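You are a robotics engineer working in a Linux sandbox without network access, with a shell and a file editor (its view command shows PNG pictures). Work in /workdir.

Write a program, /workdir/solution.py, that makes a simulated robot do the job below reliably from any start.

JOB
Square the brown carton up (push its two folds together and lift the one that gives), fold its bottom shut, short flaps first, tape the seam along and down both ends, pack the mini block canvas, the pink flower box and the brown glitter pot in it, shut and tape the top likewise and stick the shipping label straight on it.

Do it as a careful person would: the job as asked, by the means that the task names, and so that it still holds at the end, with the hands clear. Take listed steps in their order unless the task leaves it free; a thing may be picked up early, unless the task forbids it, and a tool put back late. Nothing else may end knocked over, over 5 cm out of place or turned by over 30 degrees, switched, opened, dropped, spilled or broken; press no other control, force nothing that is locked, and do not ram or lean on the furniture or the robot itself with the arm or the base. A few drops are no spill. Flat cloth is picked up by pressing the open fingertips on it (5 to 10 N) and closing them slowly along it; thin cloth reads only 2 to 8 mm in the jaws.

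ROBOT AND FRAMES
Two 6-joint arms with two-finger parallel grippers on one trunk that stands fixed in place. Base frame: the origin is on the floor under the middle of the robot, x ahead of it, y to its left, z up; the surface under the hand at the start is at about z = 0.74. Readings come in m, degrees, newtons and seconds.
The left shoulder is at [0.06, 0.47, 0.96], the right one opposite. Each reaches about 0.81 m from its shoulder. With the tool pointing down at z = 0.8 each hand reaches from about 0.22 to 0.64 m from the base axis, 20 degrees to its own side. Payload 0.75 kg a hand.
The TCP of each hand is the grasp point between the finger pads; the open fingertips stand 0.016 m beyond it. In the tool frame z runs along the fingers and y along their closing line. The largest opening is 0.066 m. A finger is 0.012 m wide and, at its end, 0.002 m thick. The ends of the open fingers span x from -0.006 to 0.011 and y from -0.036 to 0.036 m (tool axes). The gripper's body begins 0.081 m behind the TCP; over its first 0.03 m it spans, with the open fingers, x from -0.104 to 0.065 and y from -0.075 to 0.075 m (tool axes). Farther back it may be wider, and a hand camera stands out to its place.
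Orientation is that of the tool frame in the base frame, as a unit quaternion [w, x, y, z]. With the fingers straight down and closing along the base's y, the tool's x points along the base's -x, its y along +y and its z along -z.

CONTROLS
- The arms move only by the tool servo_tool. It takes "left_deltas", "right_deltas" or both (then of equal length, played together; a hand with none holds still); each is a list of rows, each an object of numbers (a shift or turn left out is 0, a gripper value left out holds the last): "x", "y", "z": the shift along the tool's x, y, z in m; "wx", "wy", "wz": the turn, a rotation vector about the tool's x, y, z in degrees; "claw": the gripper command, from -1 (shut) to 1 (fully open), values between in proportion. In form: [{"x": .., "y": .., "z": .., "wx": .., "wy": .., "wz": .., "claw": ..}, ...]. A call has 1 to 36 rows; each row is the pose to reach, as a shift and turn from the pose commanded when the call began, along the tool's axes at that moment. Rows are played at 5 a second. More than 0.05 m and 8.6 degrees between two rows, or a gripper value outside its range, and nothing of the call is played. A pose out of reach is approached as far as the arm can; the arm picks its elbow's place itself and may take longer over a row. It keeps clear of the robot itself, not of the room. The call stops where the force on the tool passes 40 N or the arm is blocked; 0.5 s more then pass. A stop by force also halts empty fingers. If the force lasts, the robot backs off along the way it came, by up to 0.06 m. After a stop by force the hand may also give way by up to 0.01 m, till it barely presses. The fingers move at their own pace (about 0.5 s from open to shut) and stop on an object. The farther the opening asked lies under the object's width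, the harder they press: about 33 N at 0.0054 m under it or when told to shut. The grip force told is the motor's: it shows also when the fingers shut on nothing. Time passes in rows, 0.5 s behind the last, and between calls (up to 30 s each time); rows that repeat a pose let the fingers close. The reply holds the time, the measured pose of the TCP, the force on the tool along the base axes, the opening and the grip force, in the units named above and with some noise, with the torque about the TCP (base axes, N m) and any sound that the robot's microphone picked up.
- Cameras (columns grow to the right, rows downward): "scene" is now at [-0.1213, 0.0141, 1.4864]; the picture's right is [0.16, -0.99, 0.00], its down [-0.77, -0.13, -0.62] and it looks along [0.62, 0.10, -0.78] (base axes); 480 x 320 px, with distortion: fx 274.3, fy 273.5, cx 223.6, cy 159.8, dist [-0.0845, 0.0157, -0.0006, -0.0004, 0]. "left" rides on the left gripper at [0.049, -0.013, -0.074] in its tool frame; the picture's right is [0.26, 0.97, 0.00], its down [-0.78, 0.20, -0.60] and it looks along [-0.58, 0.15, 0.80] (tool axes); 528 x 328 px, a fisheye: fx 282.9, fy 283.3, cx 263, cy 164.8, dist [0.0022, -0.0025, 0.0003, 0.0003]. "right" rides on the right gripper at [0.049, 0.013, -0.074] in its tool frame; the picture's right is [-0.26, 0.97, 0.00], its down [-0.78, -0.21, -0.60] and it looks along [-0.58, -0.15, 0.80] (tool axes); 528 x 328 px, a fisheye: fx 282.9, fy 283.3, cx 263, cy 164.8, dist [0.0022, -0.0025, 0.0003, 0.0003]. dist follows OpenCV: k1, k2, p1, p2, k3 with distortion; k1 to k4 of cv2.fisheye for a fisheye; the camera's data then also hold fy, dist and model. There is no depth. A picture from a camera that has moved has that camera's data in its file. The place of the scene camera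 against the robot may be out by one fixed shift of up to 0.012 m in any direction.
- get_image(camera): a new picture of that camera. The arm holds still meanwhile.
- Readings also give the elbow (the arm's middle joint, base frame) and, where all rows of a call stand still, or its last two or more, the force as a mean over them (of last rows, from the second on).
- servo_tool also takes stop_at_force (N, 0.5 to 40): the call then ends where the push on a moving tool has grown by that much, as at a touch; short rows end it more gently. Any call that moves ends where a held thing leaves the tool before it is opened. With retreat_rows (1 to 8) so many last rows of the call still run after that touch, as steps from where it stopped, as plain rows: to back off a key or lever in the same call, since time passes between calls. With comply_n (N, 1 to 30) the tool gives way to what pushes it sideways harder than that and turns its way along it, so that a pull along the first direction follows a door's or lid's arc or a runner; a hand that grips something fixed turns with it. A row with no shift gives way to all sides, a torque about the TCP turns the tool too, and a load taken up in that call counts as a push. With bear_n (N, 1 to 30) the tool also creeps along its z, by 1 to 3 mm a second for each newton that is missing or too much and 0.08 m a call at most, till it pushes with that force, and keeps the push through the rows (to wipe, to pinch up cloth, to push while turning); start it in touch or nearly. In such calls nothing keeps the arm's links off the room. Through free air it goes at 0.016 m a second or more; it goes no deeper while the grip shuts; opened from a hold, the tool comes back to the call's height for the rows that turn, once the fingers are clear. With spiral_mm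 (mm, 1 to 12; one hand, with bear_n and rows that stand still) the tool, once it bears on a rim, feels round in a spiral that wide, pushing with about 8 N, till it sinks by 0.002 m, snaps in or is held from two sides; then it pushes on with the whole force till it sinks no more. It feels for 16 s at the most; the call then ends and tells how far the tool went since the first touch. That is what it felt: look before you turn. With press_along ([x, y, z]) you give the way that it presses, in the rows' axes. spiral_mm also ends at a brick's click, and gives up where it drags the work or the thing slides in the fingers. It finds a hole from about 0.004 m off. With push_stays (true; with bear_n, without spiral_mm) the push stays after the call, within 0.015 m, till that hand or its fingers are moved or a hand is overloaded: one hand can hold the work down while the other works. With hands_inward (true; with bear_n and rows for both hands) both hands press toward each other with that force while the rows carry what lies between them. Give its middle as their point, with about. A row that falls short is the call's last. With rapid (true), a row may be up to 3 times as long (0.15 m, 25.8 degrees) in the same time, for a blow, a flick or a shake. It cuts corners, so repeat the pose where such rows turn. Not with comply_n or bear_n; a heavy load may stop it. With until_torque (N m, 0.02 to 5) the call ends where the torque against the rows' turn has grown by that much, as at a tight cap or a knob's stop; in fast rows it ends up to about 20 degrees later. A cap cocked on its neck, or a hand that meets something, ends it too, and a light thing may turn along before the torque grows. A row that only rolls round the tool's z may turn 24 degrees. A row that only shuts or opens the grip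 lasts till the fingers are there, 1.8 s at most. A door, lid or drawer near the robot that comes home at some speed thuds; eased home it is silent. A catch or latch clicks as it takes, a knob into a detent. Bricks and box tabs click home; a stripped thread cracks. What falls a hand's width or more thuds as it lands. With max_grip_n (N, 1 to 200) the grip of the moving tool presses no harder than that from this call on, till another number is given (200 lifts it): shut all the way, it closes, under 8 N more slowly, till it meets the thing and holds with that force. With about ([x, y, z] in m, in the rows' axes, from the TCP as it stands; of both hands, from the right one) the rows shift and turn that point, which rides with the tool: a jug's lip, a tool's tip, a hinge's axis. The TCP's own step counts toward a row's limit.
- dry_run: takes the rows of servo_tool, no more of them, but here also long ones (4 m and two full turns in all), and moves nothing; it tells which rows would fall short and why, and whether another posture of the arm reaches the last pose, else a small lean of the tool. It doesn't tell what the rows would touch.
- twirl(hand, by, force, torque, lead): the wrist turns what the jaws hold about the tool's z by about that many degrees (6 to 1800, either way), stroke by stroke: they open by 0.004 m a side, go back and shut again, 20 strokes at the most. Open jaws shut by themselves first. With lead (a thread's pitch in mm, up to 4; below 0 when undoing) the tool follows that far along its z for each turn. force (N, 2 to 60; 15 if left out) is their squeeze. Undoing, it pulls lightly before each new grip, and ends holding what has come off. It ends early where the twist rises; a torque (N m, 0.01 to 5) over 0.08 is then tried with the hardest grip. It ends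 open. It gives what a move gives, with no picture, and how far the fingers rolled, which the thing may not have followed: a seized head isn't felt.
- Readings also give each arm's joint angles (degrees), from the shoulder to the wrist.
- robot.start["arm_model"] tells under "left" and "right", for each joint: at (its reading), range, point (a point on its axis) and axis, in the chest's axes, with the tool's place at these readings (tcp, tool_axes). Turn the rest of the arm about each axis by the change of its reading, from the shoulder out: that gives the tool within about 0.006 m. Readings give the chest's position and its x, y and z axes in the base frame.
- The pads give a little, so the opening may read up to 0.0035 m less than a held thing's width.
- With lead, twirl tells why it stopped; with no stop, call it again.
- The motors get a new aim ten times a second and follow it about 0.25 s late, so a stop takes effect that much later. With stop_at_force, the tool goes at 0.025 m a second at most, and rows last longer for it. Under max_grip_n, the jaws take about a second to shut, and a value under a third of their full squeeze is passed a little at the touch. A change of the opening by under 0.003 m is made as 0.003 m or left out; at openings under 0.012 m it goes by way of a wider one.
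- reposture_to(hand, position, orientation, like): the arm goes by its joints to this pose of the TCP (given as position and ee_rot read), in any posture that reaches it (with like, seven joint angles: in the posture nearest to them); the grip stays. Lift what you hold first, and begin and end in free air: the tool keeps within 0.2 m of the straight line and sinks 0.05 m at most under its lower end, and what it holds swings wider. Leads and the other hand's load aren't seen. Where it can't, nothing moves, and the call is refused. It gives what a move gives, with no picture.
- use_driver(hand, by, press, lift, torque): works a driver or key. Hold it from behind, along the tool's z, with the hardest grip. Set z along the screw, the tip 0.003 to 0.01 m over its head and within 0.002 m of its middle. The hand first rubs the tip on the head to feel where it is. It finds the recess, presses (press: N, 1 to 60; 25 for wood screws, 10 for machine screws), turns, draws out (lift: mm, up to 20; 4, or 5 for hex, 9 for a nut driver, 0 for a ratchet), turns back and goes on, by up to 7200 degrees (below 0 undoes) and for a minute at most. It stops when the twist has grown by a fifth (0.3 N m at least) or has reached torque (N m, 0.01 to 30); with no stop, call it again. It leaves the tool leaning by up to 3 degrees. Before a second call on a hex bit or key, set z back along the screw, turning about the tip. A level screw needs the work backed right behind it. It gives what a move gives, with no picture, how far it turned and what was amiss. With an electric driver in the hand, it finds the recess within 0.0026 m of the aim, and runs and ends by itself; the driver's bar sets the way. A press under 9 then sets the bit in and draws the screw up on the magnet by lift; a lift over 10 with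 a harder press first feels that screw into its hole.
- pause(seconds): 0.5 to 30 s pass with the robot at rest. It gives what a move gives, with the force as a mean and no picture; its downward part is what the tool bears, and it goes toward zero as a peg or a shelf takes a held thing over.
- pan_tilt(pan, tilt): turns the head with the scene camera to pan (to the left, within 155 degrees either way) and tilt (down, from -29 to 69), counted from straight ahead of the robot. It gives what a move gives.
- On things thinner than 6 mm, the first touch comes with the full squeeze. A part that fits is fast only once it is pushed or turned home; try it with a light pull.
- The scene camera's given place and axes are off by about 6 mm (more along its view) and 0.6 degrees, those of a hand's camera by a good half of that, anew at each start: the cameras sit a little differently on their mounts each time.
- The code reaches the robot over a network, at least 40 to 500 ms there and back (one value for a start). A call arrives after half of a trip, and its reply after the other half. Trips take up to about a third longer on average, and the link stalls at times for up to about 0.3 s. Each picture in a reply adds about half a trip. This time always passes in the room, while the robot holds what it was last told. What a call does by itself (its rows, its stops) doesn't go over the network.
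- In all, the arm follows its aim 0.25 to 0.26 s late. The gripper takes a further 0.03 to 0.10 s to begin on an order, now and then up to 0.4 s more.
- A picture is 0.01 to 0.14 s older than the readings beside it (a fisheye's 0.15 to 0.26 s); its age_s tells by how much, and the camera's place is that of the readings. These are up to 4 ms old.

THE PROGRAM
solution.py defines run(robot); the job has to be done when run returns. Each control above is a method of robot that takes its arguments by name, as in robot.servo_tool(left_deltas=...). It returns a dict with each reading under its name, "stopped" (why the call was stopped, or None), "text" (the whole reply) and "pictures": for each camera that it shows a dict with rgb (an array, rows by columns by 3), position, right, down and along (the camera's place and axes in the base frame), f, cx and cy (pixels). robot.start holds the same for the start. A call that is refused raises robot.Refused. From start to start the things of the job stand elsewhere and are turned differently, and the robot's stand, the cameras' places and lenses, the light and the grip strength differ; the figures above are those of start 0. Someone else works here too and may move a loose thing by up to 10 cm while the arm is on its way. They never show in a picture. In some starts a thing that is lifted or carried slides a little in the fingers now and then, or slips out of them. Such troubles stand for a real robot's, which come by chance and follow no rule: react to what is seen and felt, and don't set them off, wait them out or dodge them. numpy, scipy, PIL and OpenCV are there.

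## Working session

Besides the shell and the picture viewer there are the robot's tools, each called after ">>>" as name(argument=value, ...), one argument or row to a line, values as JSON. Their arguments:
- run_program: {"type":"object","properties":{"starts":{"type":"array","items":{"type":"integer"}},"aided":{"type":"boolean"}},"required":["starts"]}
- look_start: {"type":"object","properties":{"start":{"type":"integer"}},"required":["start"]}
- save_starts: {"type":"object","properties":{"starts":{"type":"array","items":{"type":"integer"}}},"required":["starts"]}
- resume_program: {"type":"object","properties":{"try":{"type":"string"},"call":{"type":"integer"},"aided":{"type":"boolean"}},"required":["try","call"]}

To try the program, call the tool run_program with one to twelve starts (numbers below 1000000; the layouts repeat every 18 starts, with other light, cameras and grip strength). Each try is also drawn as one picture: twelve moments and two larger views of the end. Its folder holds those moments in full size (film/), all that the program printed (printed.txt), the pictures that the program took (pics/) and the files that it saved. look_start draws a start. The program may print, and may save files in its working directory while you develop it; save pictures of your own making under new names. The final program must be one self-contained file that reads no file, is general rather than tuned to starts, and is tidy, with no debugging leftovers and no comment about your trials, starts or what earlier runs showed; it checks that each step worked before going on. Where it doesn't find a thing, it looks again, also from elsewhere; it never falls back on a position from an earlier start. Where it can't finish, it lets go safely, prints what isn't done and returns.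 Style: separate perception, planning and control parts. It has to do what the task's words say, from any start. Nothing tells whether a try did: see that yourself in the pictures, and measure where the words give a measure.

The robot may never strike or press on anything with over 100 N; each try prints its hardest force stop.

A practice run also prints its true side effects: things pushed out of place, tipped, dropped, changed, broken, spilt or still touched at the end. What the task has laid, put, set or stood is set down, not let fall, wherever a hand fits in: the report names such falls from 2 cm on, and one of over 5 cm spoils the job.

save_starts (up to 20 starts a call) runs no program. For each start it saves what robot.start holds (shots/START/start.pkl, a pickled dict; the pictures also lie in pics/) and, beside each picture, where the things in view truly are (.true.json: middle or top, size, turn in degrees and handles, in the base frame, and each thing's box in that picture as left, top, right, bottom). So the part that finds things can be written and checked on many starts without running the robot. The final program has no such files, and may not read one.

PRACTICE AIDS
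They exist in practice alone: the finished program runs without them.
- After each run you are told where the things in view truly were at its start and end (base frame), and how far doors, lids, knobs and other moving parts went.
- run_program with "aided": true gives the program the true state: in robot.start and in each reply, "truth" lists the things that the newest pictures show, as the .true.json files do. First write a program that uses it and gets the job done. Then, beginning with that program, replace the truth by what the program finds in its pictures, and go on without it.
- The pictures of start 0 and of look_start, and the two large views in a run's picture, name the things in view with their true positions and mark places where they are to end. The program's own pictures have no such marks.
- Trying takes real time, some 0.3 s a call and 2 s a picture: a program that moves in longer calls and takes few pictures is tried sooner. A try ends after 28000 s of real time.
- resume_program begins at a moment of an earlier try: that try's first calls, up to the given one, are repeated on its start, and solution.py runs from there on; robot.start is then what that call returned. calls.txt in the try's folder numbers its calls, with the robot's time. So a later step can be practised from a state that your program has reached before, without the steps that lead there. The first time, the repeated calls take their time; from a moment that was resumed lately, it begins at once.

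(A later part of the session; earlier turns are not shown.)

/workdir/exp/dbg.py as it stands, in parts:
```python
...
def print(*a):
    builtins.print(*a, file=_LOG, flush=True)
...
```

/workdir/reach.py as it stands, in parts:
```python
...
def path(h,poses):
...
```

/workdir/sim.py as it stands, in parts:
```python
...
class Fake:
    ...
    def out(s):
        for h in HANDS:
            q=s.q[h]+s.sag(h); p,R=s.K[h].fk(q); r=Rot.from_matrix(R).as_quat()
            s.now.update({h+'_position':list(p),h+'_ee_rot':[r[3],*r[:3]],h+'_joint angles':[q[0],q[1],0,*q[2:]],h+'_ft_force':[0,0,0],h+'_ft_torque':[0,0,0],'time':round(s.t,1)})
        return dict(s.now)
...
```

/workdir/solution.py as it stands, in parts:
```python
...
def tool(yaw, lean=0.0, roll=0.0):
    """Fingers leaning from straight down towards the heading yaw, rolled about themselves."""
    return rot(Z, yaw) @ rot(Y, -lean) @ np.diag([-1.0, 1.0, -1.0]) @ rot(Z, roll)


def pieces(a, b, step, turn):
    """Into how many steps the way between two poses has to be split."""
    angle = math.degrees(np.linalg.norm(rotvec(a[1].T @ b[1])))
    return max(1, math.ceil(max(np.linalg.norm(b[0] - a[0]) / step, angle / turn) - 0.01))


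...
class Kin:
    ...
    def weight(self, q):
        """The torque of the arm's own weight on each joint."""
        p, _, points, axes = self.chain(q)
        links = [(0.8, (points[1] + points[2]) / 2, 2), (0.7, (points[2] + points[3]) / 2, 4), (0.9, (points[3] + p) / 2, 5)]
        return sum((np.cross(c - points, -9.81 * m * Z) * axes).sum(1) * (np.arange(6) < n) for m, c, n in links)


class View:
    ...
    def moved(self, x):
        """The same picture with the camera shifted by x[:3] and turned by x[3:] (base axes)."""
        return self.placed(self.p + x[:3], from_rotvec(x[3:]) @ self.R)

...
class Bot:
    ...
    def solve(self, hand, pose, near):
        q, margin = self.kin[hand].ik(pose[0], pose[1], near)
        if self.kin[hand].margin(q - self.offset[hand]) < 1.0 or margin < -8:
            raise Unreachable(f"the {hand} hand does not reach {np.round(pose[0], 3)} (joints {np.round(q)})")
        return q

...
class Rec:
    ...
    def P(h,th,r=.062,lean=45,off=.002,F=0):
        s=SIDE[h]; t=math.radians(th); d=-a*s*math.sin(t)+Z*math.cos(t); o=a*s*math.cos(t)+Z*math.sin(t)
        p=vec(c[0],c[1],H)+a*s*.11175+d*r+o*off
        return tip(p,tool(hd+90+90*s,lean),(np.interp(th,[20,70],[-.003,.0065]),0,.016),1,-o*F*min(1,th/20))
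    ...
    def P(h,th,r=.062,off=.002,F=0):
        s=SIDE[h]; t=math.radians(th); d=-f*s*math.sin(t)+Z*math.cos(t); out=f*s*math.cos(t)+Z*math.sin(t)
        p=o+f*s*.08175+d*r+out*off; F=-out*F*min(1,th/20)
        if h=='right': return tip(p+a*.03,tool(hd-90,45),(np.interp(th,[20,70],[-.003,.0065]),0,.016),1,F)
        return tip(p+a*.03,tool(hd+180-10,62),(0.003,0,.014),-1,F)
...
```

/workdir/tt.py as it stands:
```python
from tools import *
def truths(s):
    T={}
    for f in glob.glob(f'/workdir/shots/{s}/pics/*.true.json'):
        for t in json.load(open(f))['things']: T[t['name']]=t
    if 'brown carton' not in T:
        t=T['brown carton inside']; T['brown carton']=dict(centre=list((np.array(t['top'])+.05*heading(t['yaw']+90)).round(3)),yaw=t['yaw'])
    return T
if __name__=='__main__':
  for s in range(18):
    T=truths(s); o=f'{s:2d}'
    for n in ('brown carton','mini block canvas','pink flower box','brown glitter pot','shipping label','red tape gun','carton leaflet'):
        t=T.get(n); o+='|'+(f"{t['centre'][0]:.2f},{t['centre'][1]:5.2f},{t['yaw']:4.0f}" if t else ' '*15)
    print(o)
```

```bash
cd /workdir; mkdir -p old; cp -r src old/src1; cat > src/base.py <<'E'
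"""Erects a carton, tapes its bottom, packs three things, tapes its top and labels it."""
import copy
import itertools
import math
from collections import namedtuple

import cv2
import numpy as np
from scipy.optimize import least_squares
from scipy.spatial.distance import cdist
from scipy.spatial.transform import Rotation

# ======================================================================================
# Geometry
# ======================================================================================

HANDS = ("left", "right")
OTHER = {"left": "right", "right": "left"}
SIDE = {"left": 1.0, "right": -1.0}
X, Y, Z = np.eye(3)
ZERO = np.zeros(3)
TABLE = 0.74
OPEN = 0.066

# A hand's place and axes, the gap between its fingers (None: as it is) and the force that it exerts.
Pose = namedtuple("Pose", "p R gap push", defaults=(None, ZERO))


class Trouble(Exception):
    """A step that cannot be done, or that did not work."""


def vec(*values):
    return np.array(values, float)


def unit(v):
    v = np.asarray(v, float)
    return v / (np.linalg.norm(v, axis=-1, keepdims=True) + 1e-12)


def sin(deg):
    return math.sin(math.radians(deg))


def cos(deg):
    return math.cos(math.radians(deg))


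def wrap(deg, period=360.0):
    return (deg + period / 2) % period - period / 2


def heading(deg):
    return vec(cos(deg), sin(deg), 0)


def bearing(v):
    return math.degrees(math.atan2(v[1], v[0]))


def at_height(p, z):
    return vec(p[0], p[1], z)


def apart(p, q):
    """The distance between two points as seen from above."""
    return math.hypot(p[0] - q[0], p[1] - q[1])


def from_rotvec(w):
    return cv2.Rodrigues(np.asarray(w, float))[0]


def rotvec(R):
    return Rotation.from_matrix(R).as_rotvec()


def rot(axis, deg):
    return from_rotvec(axis * (math.radians(deg) / math.sqrt(axis @ axis)))


def angle_between(A, B):
    return math.degrees(math.acos(np.clip(((A * B).sum() - 1) / 2, -1, 1)))


def tool(yaw, lean=0.0, roll=0.0):
    """Fingers leaning from straight down towards the heading yaw, rolled about themselves."""
    return rot(Z, yaw) @ rot(Y, -lean) @ np.diag([-1.0, 1.0, -1.0]) @ rot(Z, roll)


def tip_at(p, R, tip, gap=None, push=ZERO):
    """The pose that brings a point of the hand (tool axes) to p."""
    return Pose(p - R @ vec(*tip), R, gap, push)


def shifted(pose, by):
    return pose._replace(p=pose.p + by, push=ZERO)


def pieces(a, b, step, turn):
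    """Into how many steps the way between two poses has to be split."""
    return max(1, math.ceil(max(np.linalg.norm(b[0] - a[0]) / step, angle_between(a[1], b[1]) / turn) - 0.01))


def between(a, b, t):
    return a[0] + (b[0] - a[0]) * t, a[1] @ from_rotvec(rotvec(a[1].T @ b[1]) * t)


class Block(namedtuple("Block", "centre axes half")):
    """A box: its middle, its axes as columns and half of its size along them."""

    @classmethod
    def spanning(cls, low, high):
        low, high = vec(*low), vec(*high)
        return cls((low + high) / 2, np.eye(3), (high - low) / 2)

    def placed(self, p, R):
        return Block(p + R @ self.centre, R @ self.axes, self.half)

    def points(self, spacing=1.0):
        """Points all over its surface; its corners alone if the spacing is wide."""
        grid = np.array(list(itertools.product(*(np.linspace(-1, 1, math.ceil(2 * h / spacing) + 1) for h in self.half))))
        return self.centre + grid[np.abs(grid).max(1) == 1] * self.half @ self.axes.T

    def distance(self, points):
        d = np.abs((points - self.centre) @ self.axes) - self.half
        return np.linalg.norm(np.maximum(d, 0), axis=-1) + np.minimum(d.max(-1), 0)


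class Arm:
    """Kinematics of one arm; its joints are waist, shoulder, elbow, forearm roll, wrist bend and wrist roll."""
    UPPER, FORE, HAND = vec(0.05955, 0, 0.3), 0.3, 0.1998
    LOW = vec(-175, -104, 2, -175, -105, -175)
    HIGH = vec(175, 70, 178, 175, 126, 175)
    TOOL = np.array([[0, 0, 1.0], [0, 1, 0], [-1, 0, 0]])

    def __init__(self, hand):
        self.side = SIDE[hand]
        self.shoulder = vec(0.06, 0.47 * self.side, 0.96)
        self.offset = np.zeros(6)  # true joint angles less their readings
        self.mount = np.zeros(6)  # shift and turn of the hand camera on its mount

    def chain(self, q):
        """The tool's place and axes, and a point and an axis for each joint."""
        s = self.side
        R0 = rot(Z, -s * q[0])
        R1 = R0 @ rot(Y, q[1])
        elbow = self.shoulder + R1 @ self.UPPER
        R2 = R1 @ rot(Y, q[2] - 90)
        wrist = elbow + R2[:, 0] * self.FORE
        R3 = R2 @ rot(X, -s * q[3])
        R4 = R3 @ rot(Y, q[4])
        R5 = R4 @ rot(X, -s * q[5])
        axes = [-s * Z, R0[:, 1], R0[:, 1], -s * R2[:, 0], R3[:, 1], -s * R4[:, 0]]
        points = [self.shoulder, self.shoulder, elbow, wrist, wrist, wrist]
        return wrist + R5[:, 0] * self.HAND, R5 @ self.TOOL, np.array(points), np.array(axes)

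    def fk(self, q):
        return self.chain(q)[:2]

    def ik(self, p, R, near=None):
        """Joint angles for a pose; beyond its reach the elbow comes out as overstretched."""
        s = self.side
        w = p - R[:, 2] * self.HAND - self.shoulder
        r, d, a = math.hypot(w[0], w[1]), np.linalg.norm(w), np.linalg.norm(self.UPPER)
        crank = math.degrees(math.atan2(self.UPPER[0], self.UPPER[2]))
        c1 = (a * a + d * d - self.FORE ** 2) / (2 * a * d)
        c2 = (d * d - a * a - self.FORE ** 2) / (2 * a * self.FORE)
        q0 = -s * bearing(w)
        q1 = math.degrees(math.atan2(r, w[2]) - math.acos(min(c1, 1))) - crank
        q2 = math.degrees(math.acos(np.clip(c2, -1, 1))) + crank - 200 * max(0.0, c2 - 1)
        M = (rot(Z, -s * q0) @ rot(Y, q1 + q2 - 90)).T @ R @ self.TOOL.T
        bend = math.degrees(math.acos(np.clip(M[0, 0], -1, 1)))
        q3, q5 = -s * bearing((-M[2, 0], M[1, 0])), -s * bearing((M[0, 2], M[0, 1]))
        q = vec(q0, q1, q2, wrap(q3), bend, wrap(q5))
        options = [q, self.flipped(q)]
        if near is None:
            return min(options, key=lambda o: abs(o[3]))
        for o in options:
            o[[3, 5]] = near[[3, 5]] + wrap(o[[3, 5]] - near[[3, 5]])
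        return min(options, key=lambda o: np.abs(o - near).sum())

    @staticmethod
    def flipped(q):
        """The other posture of the wrist for the same pose."""
        return vec(*q[:3], wrap(q[3] + 180), -q[4], wrap(q[5] + 180))

    def margin(self, q):
        """By how many degrees true joint angles stay inside their ranges and short of a stretched elbow."""
        read = q - self.offset
        return min((read - self.LOW).min(), (self.HIGH - read).min(), q[2] - 20)

    def weight(self, q):
        """The torque of the arm's own weight on each joint."""
        p, _, points, axes = self.chain(q)
        links = [(0.8, points[1] + points[2], 2), (0.7, points[2] + points[3], 4), (0.9, points[3] + p, 5)]
        return sum((np.cross(ends / 2 - points, -9.81 * mass * Z) * axes).sum(1) * (np.arange(6) < n)
                   for mass, ends, n in links)


class View:
    """One picture with its lens and place; from a hand camera also with the arm's joint readings."""

    def __init__(self, picture, joints=None):
        self.rgb = np.asarray(picture["rgb"])
        self.joints = joints
        self.p = vec(*picture["position"])
        u, _, vt = np.linalg.svd(np.column_stack([picture["right"], picture["down"], picture["along"]]))
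        self.R = u @ vt
        self.f = vec(picture["f"], picture.get("fy", picture["f"]))
        self.c = vec(picture["cx"], picture["cy"])
        self.dist = vec(*picture.get("dist", np.zeros(5)))
        self.fisheye = picture.get("model") == "fisheye"

    def placed(self, p, R):
        view = copy.copy(self)
        view.p, view.R = p, R
        return view

    def moved(self, x):
        """The same picture with the camera shifted by x[:3] and turned by x[3:] (base axes)."""
        return self.placed(self.p + x[:3], from_rotvec(x[3:]) @ self.R)

    def on_arm(self, arm, offset, mount):
        """The same picture from an arm whose joints and camera mount are off by so much."""
        (p0, R0), (p, R) = arm.fk(self.joints), arm.fk(self.joints + offset)
        return self.placed(p + R @ (R0.T @ (self.p - p0) + mount[:3]), R @ from_rotvec(mount[3:]) @ R0.T @ self.R)

    def project(self, points):
        points = np.asarray(points, float)
        c = (points.reshape(-1, 3) - self.p) @ self.R
        k = self.dist
        if self.fisheye:
            r = np.hypot(c[:, 0], c[:, 1]) + 1e-12
            t = np.arctan2(r, c[:, 2])
            t2 = np.minimum(t * t, 2.5)
            xy = c[:, :2] * (t * (1 + t2 * (k[0] + t2 * (k[1] + t2 * (k[2] + t2 * k[3])))) / r)[:, None]
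        else:
            x, y = (c[:, :2] / np.maximum(c[:, 2:], 1e-3)).T
            r2 = np.minimum(x * x + y * y, 2.5)
            g = 1 + r2 * (k[0] + r2 * (k[1] + r2 * k[4]))
            xy = np.column_stack([x * g + 2 * k[2] * x * y + k[3] * (r2 + 2 * x * x),
                                  y * g + k[2] * (r2 + 2 * y * y) + 2 * k[3] * x * y])
        return (xy * self.f + self.c).reshape(points.shape[:-1] + (2,))

    def rays(self, uv):
        uv = np.asarray(uv, float)
        K = np.array([[self.f[0], 0, self.c[0]], [0, self.f[1], self.c[1]], [0, 0, 1]])
        undo = cv2.fisheye.undistortPoints if self.fisheye else cv2.undistortPoints
        xy = undo(uv.reshape(-1, 1, 2), K, self.dist).reshape(-1, 2)
        return unit(np.column_stack([xy, np.ones(len(xy))]) @ self.R.T).reshape(uv.shape[:-1] + (3,))

    def on_level(self, uv, z):
        d = self.rays(uv)
        return self.p + d * ((z - self.p[2]) / d[..., 2])[..., None]
E
cat > src/route.py <<'E'
# ======================================================================================
# Planning: reach, clearance and routes
# ======================================================================================

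PALM = np.vstack([Block.spanning(low, high).points(0.026) for low, high in (
    ((-0.023, -0.075, -0.10), (0.023, 0.075, -0.075)),  # rail
    ((0.038, -0.025, -0.095), (0.063, 0.025, -0.072)),  # camera
    ((-0.12, -0.026, -0.14), (-0.065, 0.026, -0.095)),  # bracket
    ((-0.04, -0.026, -0.2), (0.02, 0.026, -0.125)))])  # body
FINGER = np.array([(0.0065, 0.001, 0.015), (-0.003, 0.001, 0.015), (0.002, 0.008, 0.0), (0.002, 0.014, -0.018),
                   (0.014, 0.004, -0.018), (-0.015, 0.004, -0.018), (0, 0.023, -0.04), (0.03, 0.01, -0.055),
                   (-0.031, 0.01, -0.058), (0, 0.038, -0.057)])
HOME = {"left": Pose(vec(0.30, 0.30, 1.0), tool(-25, 20)), "right": Pose(vec(0.32, -0.50, 1.02), tool(0, 20))}

# The joint angles along a way, how far they stay inside their ranges (degrees) and how far the arm stays off things (m).
Track = namedtuple("Track", "joints margin clearance")


def worth(track):
    """1 for a way with room to spare; below 0 for one that is out of reach or runs into something."""
    return min(1.0, (track.margin - 2) / 10, track.clearance / 0.012)


def looking(hand, eye, target, roll=0.0):
    """The pose in which the hand's camera is at eye and has the target just beyond the fingertips."""
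    d = unit(target - eye)
    sight = unit(vec(-0.42, 0.14 * SIDE[hand], 0.9))
    R = tool(bearing(d), math.degrees(math.acos(-d[2])), roll) @ rot(np.cross(sight, Z), math.degrees(math.acos(sight[2])))
    return tip_at(eye, R, (0.049, -0.013 * SIDE[hand], -0.074), OPEN)


def joint_line(start, end, count=41):
    """A line between two postures on which the forearm rolls only while the wrist is bent."""
    t = np.linspace(0, 1, count)
    line = start + (end - start) * t[:, None]
    if np.abs(line[:, 4]).max() < 20 and abs(end[3] - start[3]) > 10:
        line[:, 4] += np.copysign(25, line[count // 2, 4]) * np.sin(np.pi * t)
    rolled = np.cumsum(np.clip(np.abs(line[:, 4]) - 6, 0.01, 20) * (t > 0))
    lag = (rolled / rolled[-1] - t) * (end[3] - start[3])
    line[:, 3] += lag
    line[:, 5] = np.clip(line[:, 5] - lag, -172, 172)
    line[[0, -1]] = start, end
    return line


class Planner:
    """Knows what stands where, and judges ways for the hands by their reach and their clearance."""

    def __init__(self, arms):
        self.arms = arms
        self.load = {hand: np.zeros((0, 3)) for hand in HANDS}
        self.things = {"table": [Block.spanning((0, -2, 0), (2, 2, TABLE))],
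                       "platform": [Block.spanning((-1, -2, 0), (0.2, 2, 0.83))]}

    def blocks(self, ignore=()):
        return [block for name, blocks in self.things.items() if name not in ignore for block in blocks]

    def room(self, points, ignore=()):
        return min(block.distance(points).min() for block in self.blocks(ignore))

    def body(self, hand, q, gap):
        """Points of the hand, its load and the forearm, and how thick they are there."""
        p, R, joints, _ = self.arms[hand].chain(q)
        finger = FINGER + Y * gap / 2
        points = p + np.vstack([PALM, finger, finger * (1, -1, 1), self.load[hand]]) @ R.T
        forearm = np.linspace(joints[3], joints[2], 8)
        return np.vstack([points, forearm]), np.r_[np.zeros(len(points)), np.full(8, 0.035)]

    def clearance(self, hand, line, gaps, ignore=(), other=None):
        """How near the arm comes to things, and to the other arm if its body is given, along a line of postures."""
        bodies = [self.body(hand, q, gap) for q, gap in zip(line, np.broadcast_to(gaps, len(line)))]
        points, thick = np.vstack([b[0] for b in bodies]), np.concatenate([b[1] for b in bodies])
        least = min((block.distance(points) - thick).min() for block in self.blocks(ignore))
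        if other is not None:
            least = min(least, (cdist(points, other[0]) - thick[:, None] - other[1]).min() - 0.012)
        return least

    def track(self, hand, poses, now=None, ignore=None):
        """The better posture for passing through the poses; things are minded, but for the ignored, if any are named."""
        arm, tracks = self.arms[hand], []
        gap, places, gaps = OPEN, [], []
        for a, b in zip(poses[:1] + poses, poses):
            gap, n = gap if b.gap is None else b.gap, pieces(a, b, 0.02, 5)
            places += [between(a, b, (k + 1) / n) for k in range(n)]
            gaps += [gap] * n
        first = arm.ik(*places[0])
        for q in (first, arm.flipped(first)):
            line, margin = [], 1e3
            for place in places:
                last, q = q, arm.ik(*place, q)
                margin = min(margin, arm.margin(q), 45 - np.abs(q - last).max())
                line.append(q)
            tracks.append(Track(line, margin, 1.0))
        best = max(tracks, key=lambda t: min(t.margin, 15) - (0 if now is None else 0.01 * np.abs(t.joints[0] - now).max()))
        if ignore is None or best.margin < 0:
            return best
        return best._replace(clearance=self.clearance(hand, best.joints, gaps, ignore))

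    def best(self, options, ignore=()):
        """Of (cost, ways by hand, anything else) the option that is worth most: its worth, its ways and the rest."""
        chosen, top = None, -np.inf
        for cost, ways, *rest in sorted(options, key=lambda option: option[0]):
            if 1 - cost <= top:
                break
            value = 1.0
            for hand, poses in ways.items():
                value = min(value, worth(self.track(hand, poses, ignore=ignore)))
                if value - cost <= top:
                    break
            if value - cost > top:
                chosen, top = (value, ways, *rest), value - cost
        return chosen

    def route(self, hand, start, end, gap, other):
        """Postures to pass on the way between two others, so as to keep off things and off the other arm."""
        arm = self.arms[hand]

        def beside(q):
            p, R = arm.fk(q)
            near = [arm.ik(p + by, R, q) for by in (Z * 0.07, Z * 0.04 - R[:, 2] * 0.08, Z * 0.15, Z * 0.12 - R[:, 2] * 0.12)]
            return [[]] + [[v] for v in near if arm.margin(v) > 3 and np.abs(v - q).max() < 70]

        def leg(a, b):
            key = a.tobytes() + b.tobytes()
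            if key not in known:
                known[key] = self.clearance(hand, joint_line(a, b, 21), gap, other=other)
            return known[key]

        known, chosen, top = {}, None, -np.inf
        home = arm.ik(*HOME[hand][:2])
        high = arm.ik(HOME[hand].p + Z * 0.12, HOME[hand].R)
        wanted = min(0.025, self.clearance(hand, [start, end], gap, other=other) - 0.002)
        for middle, first, last in itertools.product(([], [home], [high]), beside(start), beside(end)):
            stops = [start] + first + middle + last + [end]
            least = np.inf
            for a, b in zip(stops, stops[1:]):
                least = min(least, leg(a, b))
                if least <= top:
                    break
            if least > top:
                chosen, top = stops[1:], least
            if top >= wanted:
                break
        return chosen
E
cat > src/bot.py <<'E'
# ======================================================================================
# Control
# ======================================================================================

class Bot:
    """Moves the hands through true poses in the base frame, making up for the give, sag and friction of the joints."""
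    GIVE = vec(0.8, 0.29, 0.3, 1.0, 1.3, 5.4)  # degrees for each N m
    SAG = vec(0, 0.156, 0.12, 0.6, 0.45, 0)
    FRICTION = vec(0.17, 0.08, 0.33, 0.15, 0.17, 0.12)  # degrees
    LOADED_FRICTION = vec(0, 0.1, 0, 0, 0, 0)

    def __init__(self, robot):
        self.robot = robot
        self.now = dict(robot.start)
        self.arms = {hand: Arm(hand) for hand in HANDS}
        self.heard = ""
        self.command, self.goal, self.slide, self.push, self.burden = {}, {}, {}, {}, {}
        for hand in HANDS:
            self.bear(hand)
            self.resync(hand)

    def bear(self, hand, weight=0.0, centre=ZERO, contact=ZERO):
        """Tells what the hand holds: its weight, its centre and the point that pushes (tool axes)."""
        self.burden[hand] = weight, centre, contact

    def readings(self, hand):
        """The joint readings, made finer by the reading of the tool's pose."""
        near = vec(*self.now[hand + "_joint angles"])[[0, 1, 3, 4, 5, 6]]
        w, x, y, z = self.now[hand + "_ee_rot"]
        q = self.arms[hand].ik(vec(*self.now[hand + "_position"]), Rotation.from_quat([x, y, z, w]).as_matrix(), near)
        return q if np.abs(q - near).max() < 0.5 else near

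    def where(self, hand):
        return Pose(*self.arms[hand].fk(self.readings(hand) + self.arms[hand].offset))

    def posture(self, hand):
        """The true joint angles that the arm aims at."""
        return self.goal[hand] + self.arms[hand].offset

    def aim(self, hand):
        return Pose(*self.arms[hand].fk(self.posture(hand)), None, self.push[hand])

    def gap(self, hand):
        return self.now[hand + "_finger_gap"]

    def listen(self):
        """What was heard since the last time of asking."""
        heard, self.heard = self.heard, ""
        return heard

    def resync(self, hand):
        """Works out the commanded joint angles from the readings and the load on the motors."""
        arm, q = self.arms[hand], self.readings(hand)
        _, _, points, axes = arm.chain(q)
        load = np.r_[np.cross(axes, points[3] - points)[:3] @ self.now[hand + "_ft_force"],
                     axes[3:] @ self.now[hand + "_ft_torque"]]
        self.command[hand] = q - self.GIVE * load - self.SAG * arm.weight(q)
        self.goal[hand], self.slide[hand], self.push[hand] = q, np.zeros(6), ZERO

    def commands(self, hand, rows):
        """For each row: the joint command, its goal, the way that the joints slide and the push."""
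        arm, last, slide, out = self.arms[hand], self.goal[hand], self.slide[hand], []
        held, centre, contact = self.burden[hand]
        for q, _, push in rows:
            q = q - arm.offset
            p, R, points, axes = arm.chain(q)
            effort = np.cross(axes, p + R @ contact - points) @ push + np.cross(axes, p + R @ centre - points) @ Z * held
            weight = arm.weight(q)
            slide, last = np.clip(slide + (q - last) / 0.2, -1, 1), q
            friction = slide * (self.FRICTION + self.LOADED_FRICTION * abs(weight))
            out.append((q - self.SAG * weight + self.GIVE * effort + friction, q, slide, push))
        return out

    def call(self, name, **arguments):
        try:
            reply = getattr(self.robot, name)(**arguments)
        except self.robot.Refused as refusal:
            raise Trouble(f"the robot refused {name}: {refusal}") from refusal
        self.heard += "".join(line for line in reply["text"].splitlines() if line.startswith("heard"))
        self.now.update(reply)

    def picture(self, camera):
        self.call("get_image", camera=camera)
        return View(self.now["pictures"][camera], self.readings(camera) if camera in HANDS else None)

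    @staticmethod
    def delta(origin, pose, gap):
        values = np.r_[origin[1].T @ (pose[0] - origin[0]), np.degrees(rotvec(origin[1].T @ pose[1]))]
        row = dict(zip(("x", "y", "z", "wx", "wy", "wz"), map(float, values)))
        return row if gap is None else dict(row, claw=float(np.clip(2 * gap / OPEN - 1, -1, 1)))

    def play(self, rows, **options):
        """rows: for each hand a list of (true joint angles, gap, push). Returns why it stopped, or None."""
        commands = {hand: self.commands(hand, r) for hand, r in rows.items()}
        poses = {hand: [self.arms[hand].fk(c[0]) for c in commands[hand]] for hand in rows}
        total, i = max(map(len, rows.values())), 0
        while i < total:
            origin = {hand: self.arms[hand].fk(self.command[hand]) for hand in rows}
            deltas, j = {hand: [] for hand in rows}, i
            while j < total and max(map(len, deltas.values())) < 30:
                if j > i and any(angle_between(origin[hand][1], poses[hand][j][1]) > 115 for hand in rows):
                    break
                legs = {hand: (poses[hand][j - 1] if j > i else origin[hand], poses[hand][j]) for hand in rows}
                n = max(pieces(a, b, 0.049, 8.4) for a, b in legs.values())
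                for hand, (a, b) in legs.items():
                    deltas[hand] += [self.delta(origin[hand], between(a, b, (k + 1) / n), rows[hand][j][1]) for k in range(n)]
                j += 1
            self.call("servo_tool", **{hand + "_deltas": d for hand, d in deltas.items()}, **options)
            if self.now["stopped"] or "out of reach" in self.now["text"]:
                for hand in HANDS if self.now["stopped"] else rows:
                    self.resync(hand)
                return self.now["stopped"] or "a row fell short"
            for hand in rows:
                self.command[hand], self.goal[hand], self.slide[hand], self.push[hand] = commands[hand][j - 1]
            i = j
        return None

    def move(self, step=0.027, turn=6.0, hold=0, **ways):
        """ways: for each hand a pose or a list of poses, joined by straight lines; the hands keep in step."""
        ways = {hand: [self.aim(hand)] + (way if isinstance(way, list) else [way]) for hand, way in ways.items()}
        rows = {hand: [] for hand in ways}
        last = {hand: self.posture(hand) for hand in ways}
        for k in range(1, max(map(len, ways.values()))):
            n = max(max(pieces(w[k - 1], w[k], step, turn), math.ceil(np.linalg.norm(w[k].push - w[k - 1].push) / 3))
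                    for w in ways.values())
            t, dt = 0.0, 1 / n
            while t < 1 - 1e-6:
                u = min(t + dt, 1.0)
                q = {hand: self.arms[hand].ik(*between(w[k - 1], w[k], u), last[hand]) for hand, w in ways.items()}
                if max(np.abs(q[hand] - last[hand]).max() for hand in ways) > 10 and dt > 0.1 / n:
                    dt /= 2
                    continue
                for hand, w in ways.items():
                    if self.arms[hand].margin(q[hand]) < min(-2, self.arms[hand].margin(last[hand]) - 0.1):
                        raise Trouble(f"the {hand} hand does not reach {np.round(w[k].p, 2)}")
                    rows[hand].append((q[hand], w[k].gap, w[k - 1].push * (1 - u) + w[k].push * u))
                last, t, dt = q, u, min(2 * dt, 1 / n)
        return self.play({hand: r + r[-1:] * hold for hand, r in rows.items()})

    def shift(self, hand, *offsets, **pace):
        return self.move(**{hand: [shifted(self.aim(hand), by) for by in offsets]}, **pace)

    def grip(self, hand, gap, rows=3, force=200):
        return self.play({hand: [(self.posture(hand), gap, self.push[hand])] * rows}, max_grip_n=force)

    def travel(self, hand, stops, gap, pace=1.0):
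        """Goes by the joints through the given postures."""
        stops = [self.posture(hand)] + list(stops)
        rows = []
        for start, end in zip(stops, stops[1:]):
            line = joint_line(start, end)
            poses = [self.arms[hand].fk(q) for q in line]
            cost = [max(0.01, np.linalg.norm(b[0] - a[0]) / 0.04, np.abs(dq).max() / 8, angle_between(a[1], b[1]) / 7.5)
                    for a, b, dq in zip(poses, poses[1:], np.diff(line, axis=0))]
            spent = np.r_[0, np.cumsum(cost)] / pace
            for mark in np.linspace(0, spent[-1], math.ceil(spent[-1]) + 1)[1:]:
                rows.append((vec(*(np.interp(mark, spent, angles) for angles in line.T)), gap, ZERO))
        return self.play({hand: rows})

    def swing_to(self, hand, q):
        """Has the robot itself take the arm to a posture, for where rows cannot lead it."""
        read = q - self.arms[hand].offset
        p, R = self.arms[hand].fk(read)
        x, y, z, w = Rotation.from_matrix(R).as_quat()
        self.call("reposture_to", hand=hand, position=p.tolist(), orientation=[w, x, y, z],
                  like=np.insert(read, 2, 0).tolist())
        self.resync(hand)
E
cat > tools.py <<'E'
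import sys,json,glob,pickle,os
for _f in ('base','things','sight','route','ways','bot','job'):
    if os.path.exists(f'/workdir/src/{_f}.py'): exec(compile(open(f'/workdir/src/{_f}.py').read(),f'/workdir/src/{_f}.py','exec'))
np.set_printoptions(precision=4, suppress=True, linewidth=200)
def load(png):
    d=json.load(open(png[:-4]+'.json')); d['rgb']=cv2.imread(png)[:,:,::-1].copy(); return View(d)
def last(k=-1): return sorted(glob.glob('/workdir/runs/*'),key=lambda s:(int(s.split('/')[-1].split('_')[0]),s))[k]
def rec(run):
    out=[]
    with open(run+'/rec.pkl','rb') as f:
        while True:
            try: out.append(pickle.load(f))
            except EOFError: return out
def sheet(ims,cols,scale=1,out='/workdir/v/a.png'):
    h=max(i.shape[0] for i in ims); w=max(i.shape[1] for i in ims)
    ims=[np.pad(i if i.ndim==3 else np.dstack([i]*3),((0,h-i.shape[0]),(0,w-i.shape[1]),(0,0))) for i in ims]; ims+=[ims[0]*0]*(-len(ims)%cols)
    im=np.vstack([np.hstack(ims[i:i+cols]) for i in range(0,len(ims),cols)]).astype(np.uint8)
    cv2.imwrite(out,cv2.resize(im,None,fx=scale,fy=scale,interpolation=cv2.INTER_AREA if scale<1 else cv2.INTER_CUBIC)[:,:,::-1])
E
cat > calib_design.py <<'E'
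from tools import *
from tt import truths
rng=np.random.default_rng(0); arms={h:Arm(h) for h in HANDS}; pl=Planner(arms)
pl.things['leaflet']=[Block.spanning((.60,-.5,.74),(.9,.15,1.0))]; pl.things['low']=[Block.spanning((.2,-.8,.74),(.9,.5,.85))]
C=[vec(.43,-.19,.74),vec(.38,-.08,.74),vec(.53,-.28,.74),vec(.36,-.26,.74)]
W={'left':[(vec(.41,0,.76),rot(X,-30)@tool(0)),(vec(.35,-.1,.86),tool(-67,85,0)),(vec(.41,-.07,.86),tool(-90,85,90)),(vec(.36,-.12,.95),tool(-67,50)),(vec(.4,.15,.77),tool(-40,15)),(vec(.48,.17,.82),tool(0,72,90))],
'right':[(vec(.41,-.37,.76),rot(X,30)@tool(0)),(vec(.43,-.3,.86),tool(113,78,0)),(vec(.41,-.3,.86),tool(90,80,-90)),(vec(.39,-.2,.8),tool(113,12)),(vec(.43,-.3,.9),tool(23,8)),(vec(.42,-.53,.76),tool(10,35)),(vec(.42,-.3,.95),tool(113,45)),(vec(.33,.015,.77),tool(15,12))]}
def J(arm,q,at):
    p,R,pts,ax=arm.chain(q); eye=p+R@vec(.049,0,-.074); d=unit(at-eye)
    A=np.zeros((6,12)); A[:3,:6]=np.cross(ax,at-pts).T*np.pi/180*1000; A[3:,:6]=ax.T
    A[:3,6:9]=R; A[:3,9:]=np.cross(R.T,at-eye).T*np.pi/180*1000; A[3:,9:]=R
    return A/vec(1,1,1,.3,.3,.3)[:,None]
for h in HANDS:
    arm=arms[h]; cand=[]
    while len(cand)<300:
        eye=vec(rng.uniform(.22,.52),rng.uniform(-.06,.15) if h=='left' else rng.uniform(-.55,-.15),rng.uniform(.98,1.1)).round(2); roll=rng.choice([-60,-30,0,0,30,60])
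        T=[pl.track(h,[looking(h,eye,c,roll)],ignore=()) for c in C]
        if min(t.margin for t in T)>12 and min(t.clearance for t in T)>.03 and min(abs(t.joints[0][4]) for t in T)>15 and max(np.linalg.norm(eye-c) for c in C[:2])<.45: cand.append((eye,roll,T[0].joints[0],J(arm,T[0].joints[0],C[0])))
    Js=[]
    for p,R in W[h]:
        q=arm.ik(p,R); _,_,pts,ax=arm.chain(q); Js.append(np.cross(ax,p-pts).T*np.pi/180*1000)
    def err(S):
        I=np.diag(1/vec(*[3]*6,3,3,3,.35,.35,.35)**2)+sum(cand[i][3].T@cand[i][3] for i in S); Cv=np.linalg.inv(I)[:6,:6]
        return np.mean([np.trace(j@Cv@j.T)**.5 for j in Js]),np.diag(Cv)**.5
    for n in (3,4,5,6):
        S=list(range(n))
        for it in range(3):
            for k in range(n): S[k]=min(range(len(cand)),key=lambda i:err(S[:k]+[i]+S[k+1:])[0])
        print(h,n,err(S))
        if n==5:
            for i in S: print('   ',cand[i][0],cand[i][1],cand[i][2].round())
E
python3 calib_design.py
```

```text
left 3 (np.float64(2.3401918635349417), array([0.08  , 0.3711, 0.4383, 0.1397, 0.2367, 0.4032]))
left 4 (np.float64(1.691977211314569), array([0.0625, 0.2608, 0.2814, 0.1198, 0.134 , 0.3884]))
left 5 (np.float64(1.5029749638511323), array([0.0532, 0.2334, 0.2556, 0.1033, 0.1378, 0.3779]))
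    [0.32 0.15 0.99] -60 [ 35.  19. 104.  66.  56. -30.]
    [0.23 0.04 1.  ] -60 [ 57.  14. 108.  61.  23.   6.]
    [0.24 0.01 1.03] 60 [ 76.  34.  61. -27.  74. -19.]
    [0.51 0.1  0.99] 30 [ 40.  46.  44.  21.  75. -96.]
    [0.39 0.09 1.06] -60 [38. 38. 55. 43. 83.  2.]
left 6 (np.float64(1.340701083541903), array([0.0469, 0.2093, 0.2311, 0.085 , 0.1123, 0.3726]))
right 3 (np.float64(1.5503447564243418), array([0.0943, 0.2876, 0.2746, 0.1122, 0.1777, 0.4036]))
right 4 (np.float64(1.252435830005548), array([0.0838, 0.2088, 0.1471, 0.0908, 0.0999, 0.3899]))
right 5 (np.float64(1.1474592301664595), array([0.0718, 0.1899, 0.1325, 0.0868, 0.0844, 0.3809]))
    [ 0.25 -0.32  0.98] -60 [ 55. -11. 136. -34.  45. -13.]
    [ 0.48 -0.21  1.  ] 30 [ 41.  39.  61. -14.  94. -89.]
    [ 0.27 -0.4   1.03] 60 [ -5. -10. 131.  46.  73. -28.]
    [ 0.24 -0.16  0.99] 60 [ 60.  -7. 136. 129. -22. -17.]
    [ 0.45 -0.15  1.04] -30 [ 32.  19.  87.  15.  63. 114.]
right 6 (np.float64(1.013319513993347), array([0.0692, 0.1659, 0.1204, 0.0784, 0.0917, 0.3749]))
```

```bash
cd /workdir; mkdir -p dev; cat > dev/dbg.py <<'E'
import pickle, builtins
np.set_printoptions(precision=3, suppress=True, linewidth=220)
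_LOG = open("log.txt", "w")
def log(*a):
    builtins.print(*a, file=_LOG, flush=True)
class Rec:
    """wraps the robot, records all replies"""
    def __init__(self, robot):
        self.r = robot; self.start = robot.start; self.Refused = robot.Refused
        self.f = open("rec.pkl", "wb"); self.n = 0; self.T = {t['name']: t for t in robot.start.get('truth') or []}
        pickle.dump(("start", {}, robot.start), self.f)
    def __getattr__(self, name):
        fn = getattr(self.r, name)
        def call(**k):
            out = fn(**k); self.n += 1
            self.T.update({t['name']: t for t in out.get('truth') or []})
            o = dict(out)
            if name != 'get_image': o.pop('pictures', None)
            pickle.dump((name, {a: v for a, v in k.items() if 'deltas' not in a}, o), self.f); self.f.flush()
            if out.get('stopped') or 'out of reach' in out['text']: log('   !! call', self.n, 'STOP', (out.get('stopped') or 'short')[:110])
            return out
        return call
    def note(self, *a):
        pickle.dump(("note", {}, a), self.f); self.f.flush()
def st(b, tag="", hands=HANDS):
    s = f"[{tag}] t={b.now['time']:.0f} n={b.robot.n}"
    for h in hands:
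        p, R = b.where(h)[:2]; a = b.aim(h)
        s += f" | {h[0]} {p} e{np.round((p-a[0])*1000)} r{angle_between(R,a[1]):.1f} F{np.round(b.now[h+'_ft_force'])} g{b.gap(h)}"
    log(s, b.heard)
E
cat > dev/collect.py <<'E'
EYES={'left':[((.32,.15,.99),-60),((.39,.09,1.06),-60),((.23,.04,1.0),-60),((.24,.01,1.03),60),((.51,.10,.99),30),((.36,.02,.98),0)],
'right':[((.27,-.40,1.03),60),((.25,-.32,.98),-60),((.24,-.16,.99),60),((.48,-.21,1.0),30),((.45,-.15,1.04),-30),((.42,-.45,.98),0)]}
def run(robot):
    b=Bot(Rec(robot)); R=b.robot; pl=Planner(b.arms)
    pl.things['leaflet']=[Block.spanning((.62,-.45,.74),(.9,.10,1.0))]; pl.things['low']=[Block.spanning((.2,-.8,.74),(.9,.5,.82))]
    def go(h,P):
        t=pl.track(h,[P],b.posture(h)); o=pl.body(OTHER[h],b.posture(OTHER[h]),OPEN)
        if t.margin<2: log('unreachable',h,P.p); return False
        stops=pl.route(h,b.posture(h),t.joints[0],OPEN,o); b.travel(h,stops,OPEN)
        d=np.abs(b.readings(h)-t.joints[0]).max()
        if d>5 or len(stops)>1: log('go',h,P.p,len(stops),'dq',round(d),t.joints[0].round(),b.readings(h).round())
        if d>20: b.resync(h)
        return True
    def pic(h,tag): R.note(tag); b.picture(h)
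    b.call('pan_tilt',pan=-10,tilt=48)
    for h in HANDS: go(h,Pose(vec(.33,.5*SIDE[h]-.15*(h=='right'),1.08),tool(20*SIDE[h],20)))
    pic('scene','first')
    T=R.T; t=T['brown carton inside']; c=at_height(np.array(t['top'])+.05*heading(t['yaw']+90)+.08*heading(t['yaw']),.74)
    for h in ('right','left'):
        for eye,roll in EYES[h]:
            if go(h,looking(h,vec(*eye),c,roll)): pic(h,'calib')
        if h=='right':
            g=T['red tape gun']; p=np.array(g['centre'])+rot(Z,g['yaw'])@vec(-.04,-.0165,-.0085); Rg=tool(g['yaw'],35)
            go(h,Pose(p+Z*.13-Rg[:,2]*.02,Rg)); pic(h,'gun high'); b.move(right=Pose(p+Z*.06,Rg),hold=1); pic(h,'gun low'); go(h,HOME[h])
    for n in ('mini block canvas','pink flower box','brown glitter pot'):
        t=T[n]; p=at_height(t['centre'],.775); yaw=-50+wrap(t['yaw']+90+50,180) if 'pot' not in n else -45
        for lean in (15,25,35):
            if pl.track('left',[Pose(p+Z*.09,tool(yaw,lean))]).margin>5: break
        if go('left',Pose(p+Z*.09,tool(yaw,lean))): pic('left',n)
    t=T['shipping label']; p=np.array(t['centre']); e=heading(t['yaw']+90)
    if go('left',looking('left',p-e*.14+Z*.18,p)): pic('left','label')
    go('left',HOME['left']); pic('scene','last')
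E
cat > mk.sh <<'E'
#!/bin/bash
# mk.sh [dev files] : src/*.py (+ dev files) -> solution.py
cd /workdir; : > solution.py; first=1
for f in src/base.py src/things.py src/sight.py src/route.py src/ways.py src/bot.py src/job.py "$@"; do
  [ -f $f ] || continue; [ $first = 1 ] || printf '\n\n' >> solution.py; first=0; cat $f >> solution.py; done; python3 -m py_compile solution.py
E
chmod +x mk.sh; ./mk.sh dev/dbg.py dev/collect.py
cat > sim.py <<'E'
"""kinematic stand-in for the robot: checks reach and row limits of a program"""
from tools import *
from tt import truths
import runpy
class Fake:
    class Refused(Exception): pass
    def __init__(s,start,truth):
        s.start=start; s.truth=truth; s.now=dict(start); s.K={h:Arm(h) for h in HANDS}; s.pose={}; s.q={}; s.t=0; s.warn=0
        for h in HANDS:
            s.q[h]=np.array(start[h+'_joint angles'])[[0,1,3,4,5,6]]; s.q[h]=s.q[h]-s.sag(h); s.pose[h]=s.K[h].fk(s.q[h])
    def sag(s,h): return vec(0,.156,.12,.6,.45,0)*s.K[h].weight(s.q[h])
    def out(s):
        for h in HANDS:
            q=s.q[h]+s.sag(h); p,R=s.K[h].fk(q); r=Rotation.from_matrix(R).as_quat()
            s.now.update({h+'_position':list(p),h+'_ee_rot':[r[3],*r[:3]],h+'_joint angles':[q[0],q[1],0,*q[2:]],h+'_ft_force':[0,0,0],h+'_ft_torque':[0,0,0],'time':round(s.t,1),'text':'','stopped':None})
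        return dict(s.now)
    def servo_tool(s,**k):
        for h in HANDS:
            rows=k.get(h+'_deltas')
            if not rows: continue
            assert len(rows)<=36
            p0,R0=s.pose[h]
            for r in rows:
                p=p0+R0@vec(*[r.get(a,0) for a in 'xyz']); R=R0@from_rotvec(np.radians([r.get(a,0) for a in('wx','wy','wz')]))
                assert np.linalg.norm(p-s.pose[h][0])<.05 and angle_between(R,s.pose[h][1])<8.6,'row too long'
                q=s.q[h].copy()
                for it in range(8):
                    pp,RR,pts,ax=s.K[h].chain(q); J=np.vstack([np.cross(ax,pp-pts).T,ax.T]); e=np.r_[p-pp,rotvec(R@RR.T)]
                    q+=np.degrees(J.T@np.linalg.solve(J@J.T+np.eye(6)*.002,e))
                m=s.K[h].margin(q)
                if np.abs(q-s.q[h]).max()>25 or m<-2:
                    s.warn+=1
                    if s.warn<4: print('WARN',h,p.round(3),q.round(),s.q[h].round(),round(m))
                s.q[h]=q; s.pose[h]=(p,R)
                if 'claw' in r: s.now[h+'_finger_gap']=(r['claw']+1)*.033
            n=len(rows)
        s.t+=n*.2+.7
        return s.out()
    def reposture_to(s,hand,position,orientation,like):
        s.q[hand]=np.array(like)[[0,1,3,4,5,6]]; s.pose[hand]=s.K[hand].fk(s.q[hand]); s.t+=3; return s.out()
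    def get_image(s,camera): return {'text':'','pictures':s.start['pictures'],'truth':s.truth}
    def pause(s,**k): return s.out()
    def pan_tilt(s,**k): return s.out()
if __name__=='__main__':
    os.makedirs('/tmp/f',exist_ok=True); os.chdir('/tmp/f')
    for a in sys.argv[1:]:
        T=truths(int(a)); T.setdefault('red tape gun',dict(name='red tape gun',centre=[.464,-.511,.769],yaw=10))
        f=Fake(pickle.load(open(f'/workdir/shots/{a}/start.pkl','rb')),[dict(t,name=n) for n,t in T.items()])
        runpy.run_path('/workdir/solution.py')['run'](f); print(a,'ok',round(f.t),'s'); print(open('log.txt').read()[:600],end='')
E
time python3 sim.py 9 12 6 2
```

```text
9 ok 83 s
go right [ 0.425 -0.374  0.932] 2 dq 1 [   2.   12.  104. -154.  -73.   82.] [   2.   12.  105. -154.  -73.   82.]
go left [0.408 0.21  0.865] 2 dq 1 [ 33.  17. 108.  13.  44. -45.] [ 33.  18. 108.  13.  44. -45.]
go left [0.47  0.176 0.933] 2 dq 1 [36. 22. 86. -1. 57. 34.] [36. 22. 86. -1. 57. 34.]
12 ok 62 s
go left [ 0.517 -0.002  0.865] 2 dq 1 [46. 53. 45. -1. 56.  1.] [46. 54. 45. -1. 56.  1.]
unreachable left [0.554 0.041 0.933]
6 ok 78 s
unreachable left [ 0.368 -0.027  0.904]
2 ok 80 s
real	0m3.396s
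user	0m3.336s
sys	0m0.203s
```

```bash
cd /workdir; python3 - <<'E'
import re
s=open('src/route.py').read()
s=s.replace("""        best = max(tracks, key=lambda t: min(t.margin, 15) - (0 if now is None else 0.01 * np.abs(t.joints[0] - now).max()))
""","""        best = max(tracks, key=lambda t: min(t.margin, 12) - 0.03 * abs(t.joints[0][3])
                   - (0 if now is None else 0.01 * np.abs(t.joints[0] - now).max()))
""")
open('src/route.py','w').write(s)
s=open('dev/collect.py').read()
s=s.replace("looking('left',p-e*.14+Z*.18,p)","looking('left',p-heading(-15)*.18+Z*.19,p)").replace("((.36,.02,.98),0)","((.34,.05,1.0),0)")
open('dev/collect.py','w').write(s)
E
./mk.sh dev/dbg.py dev/collect.py; python3 sim.py 0 1 3 4 6 8 12 14 16 | cut -c1-150
```

```text
0 ok 82 s
1 ok 85 s
go left [0.326 0.215 0.865] 2 dq 1 [ 36.  11. 118.  19.  49. -84.] [ 36.  11. 118.  19.  49. -84.]
3 ok 87 s
4 ok 65 s
6 ok 78 s
8 ok 78 s
12 ok 63 s
go left [ 0.517 -0.002  0.865] 2 dq 1 [46. 53. 45. -1. 56.  1.] [46. 54. 45. -1. 56.  1.]
14 ok 79 s
16 ok 85 s
```

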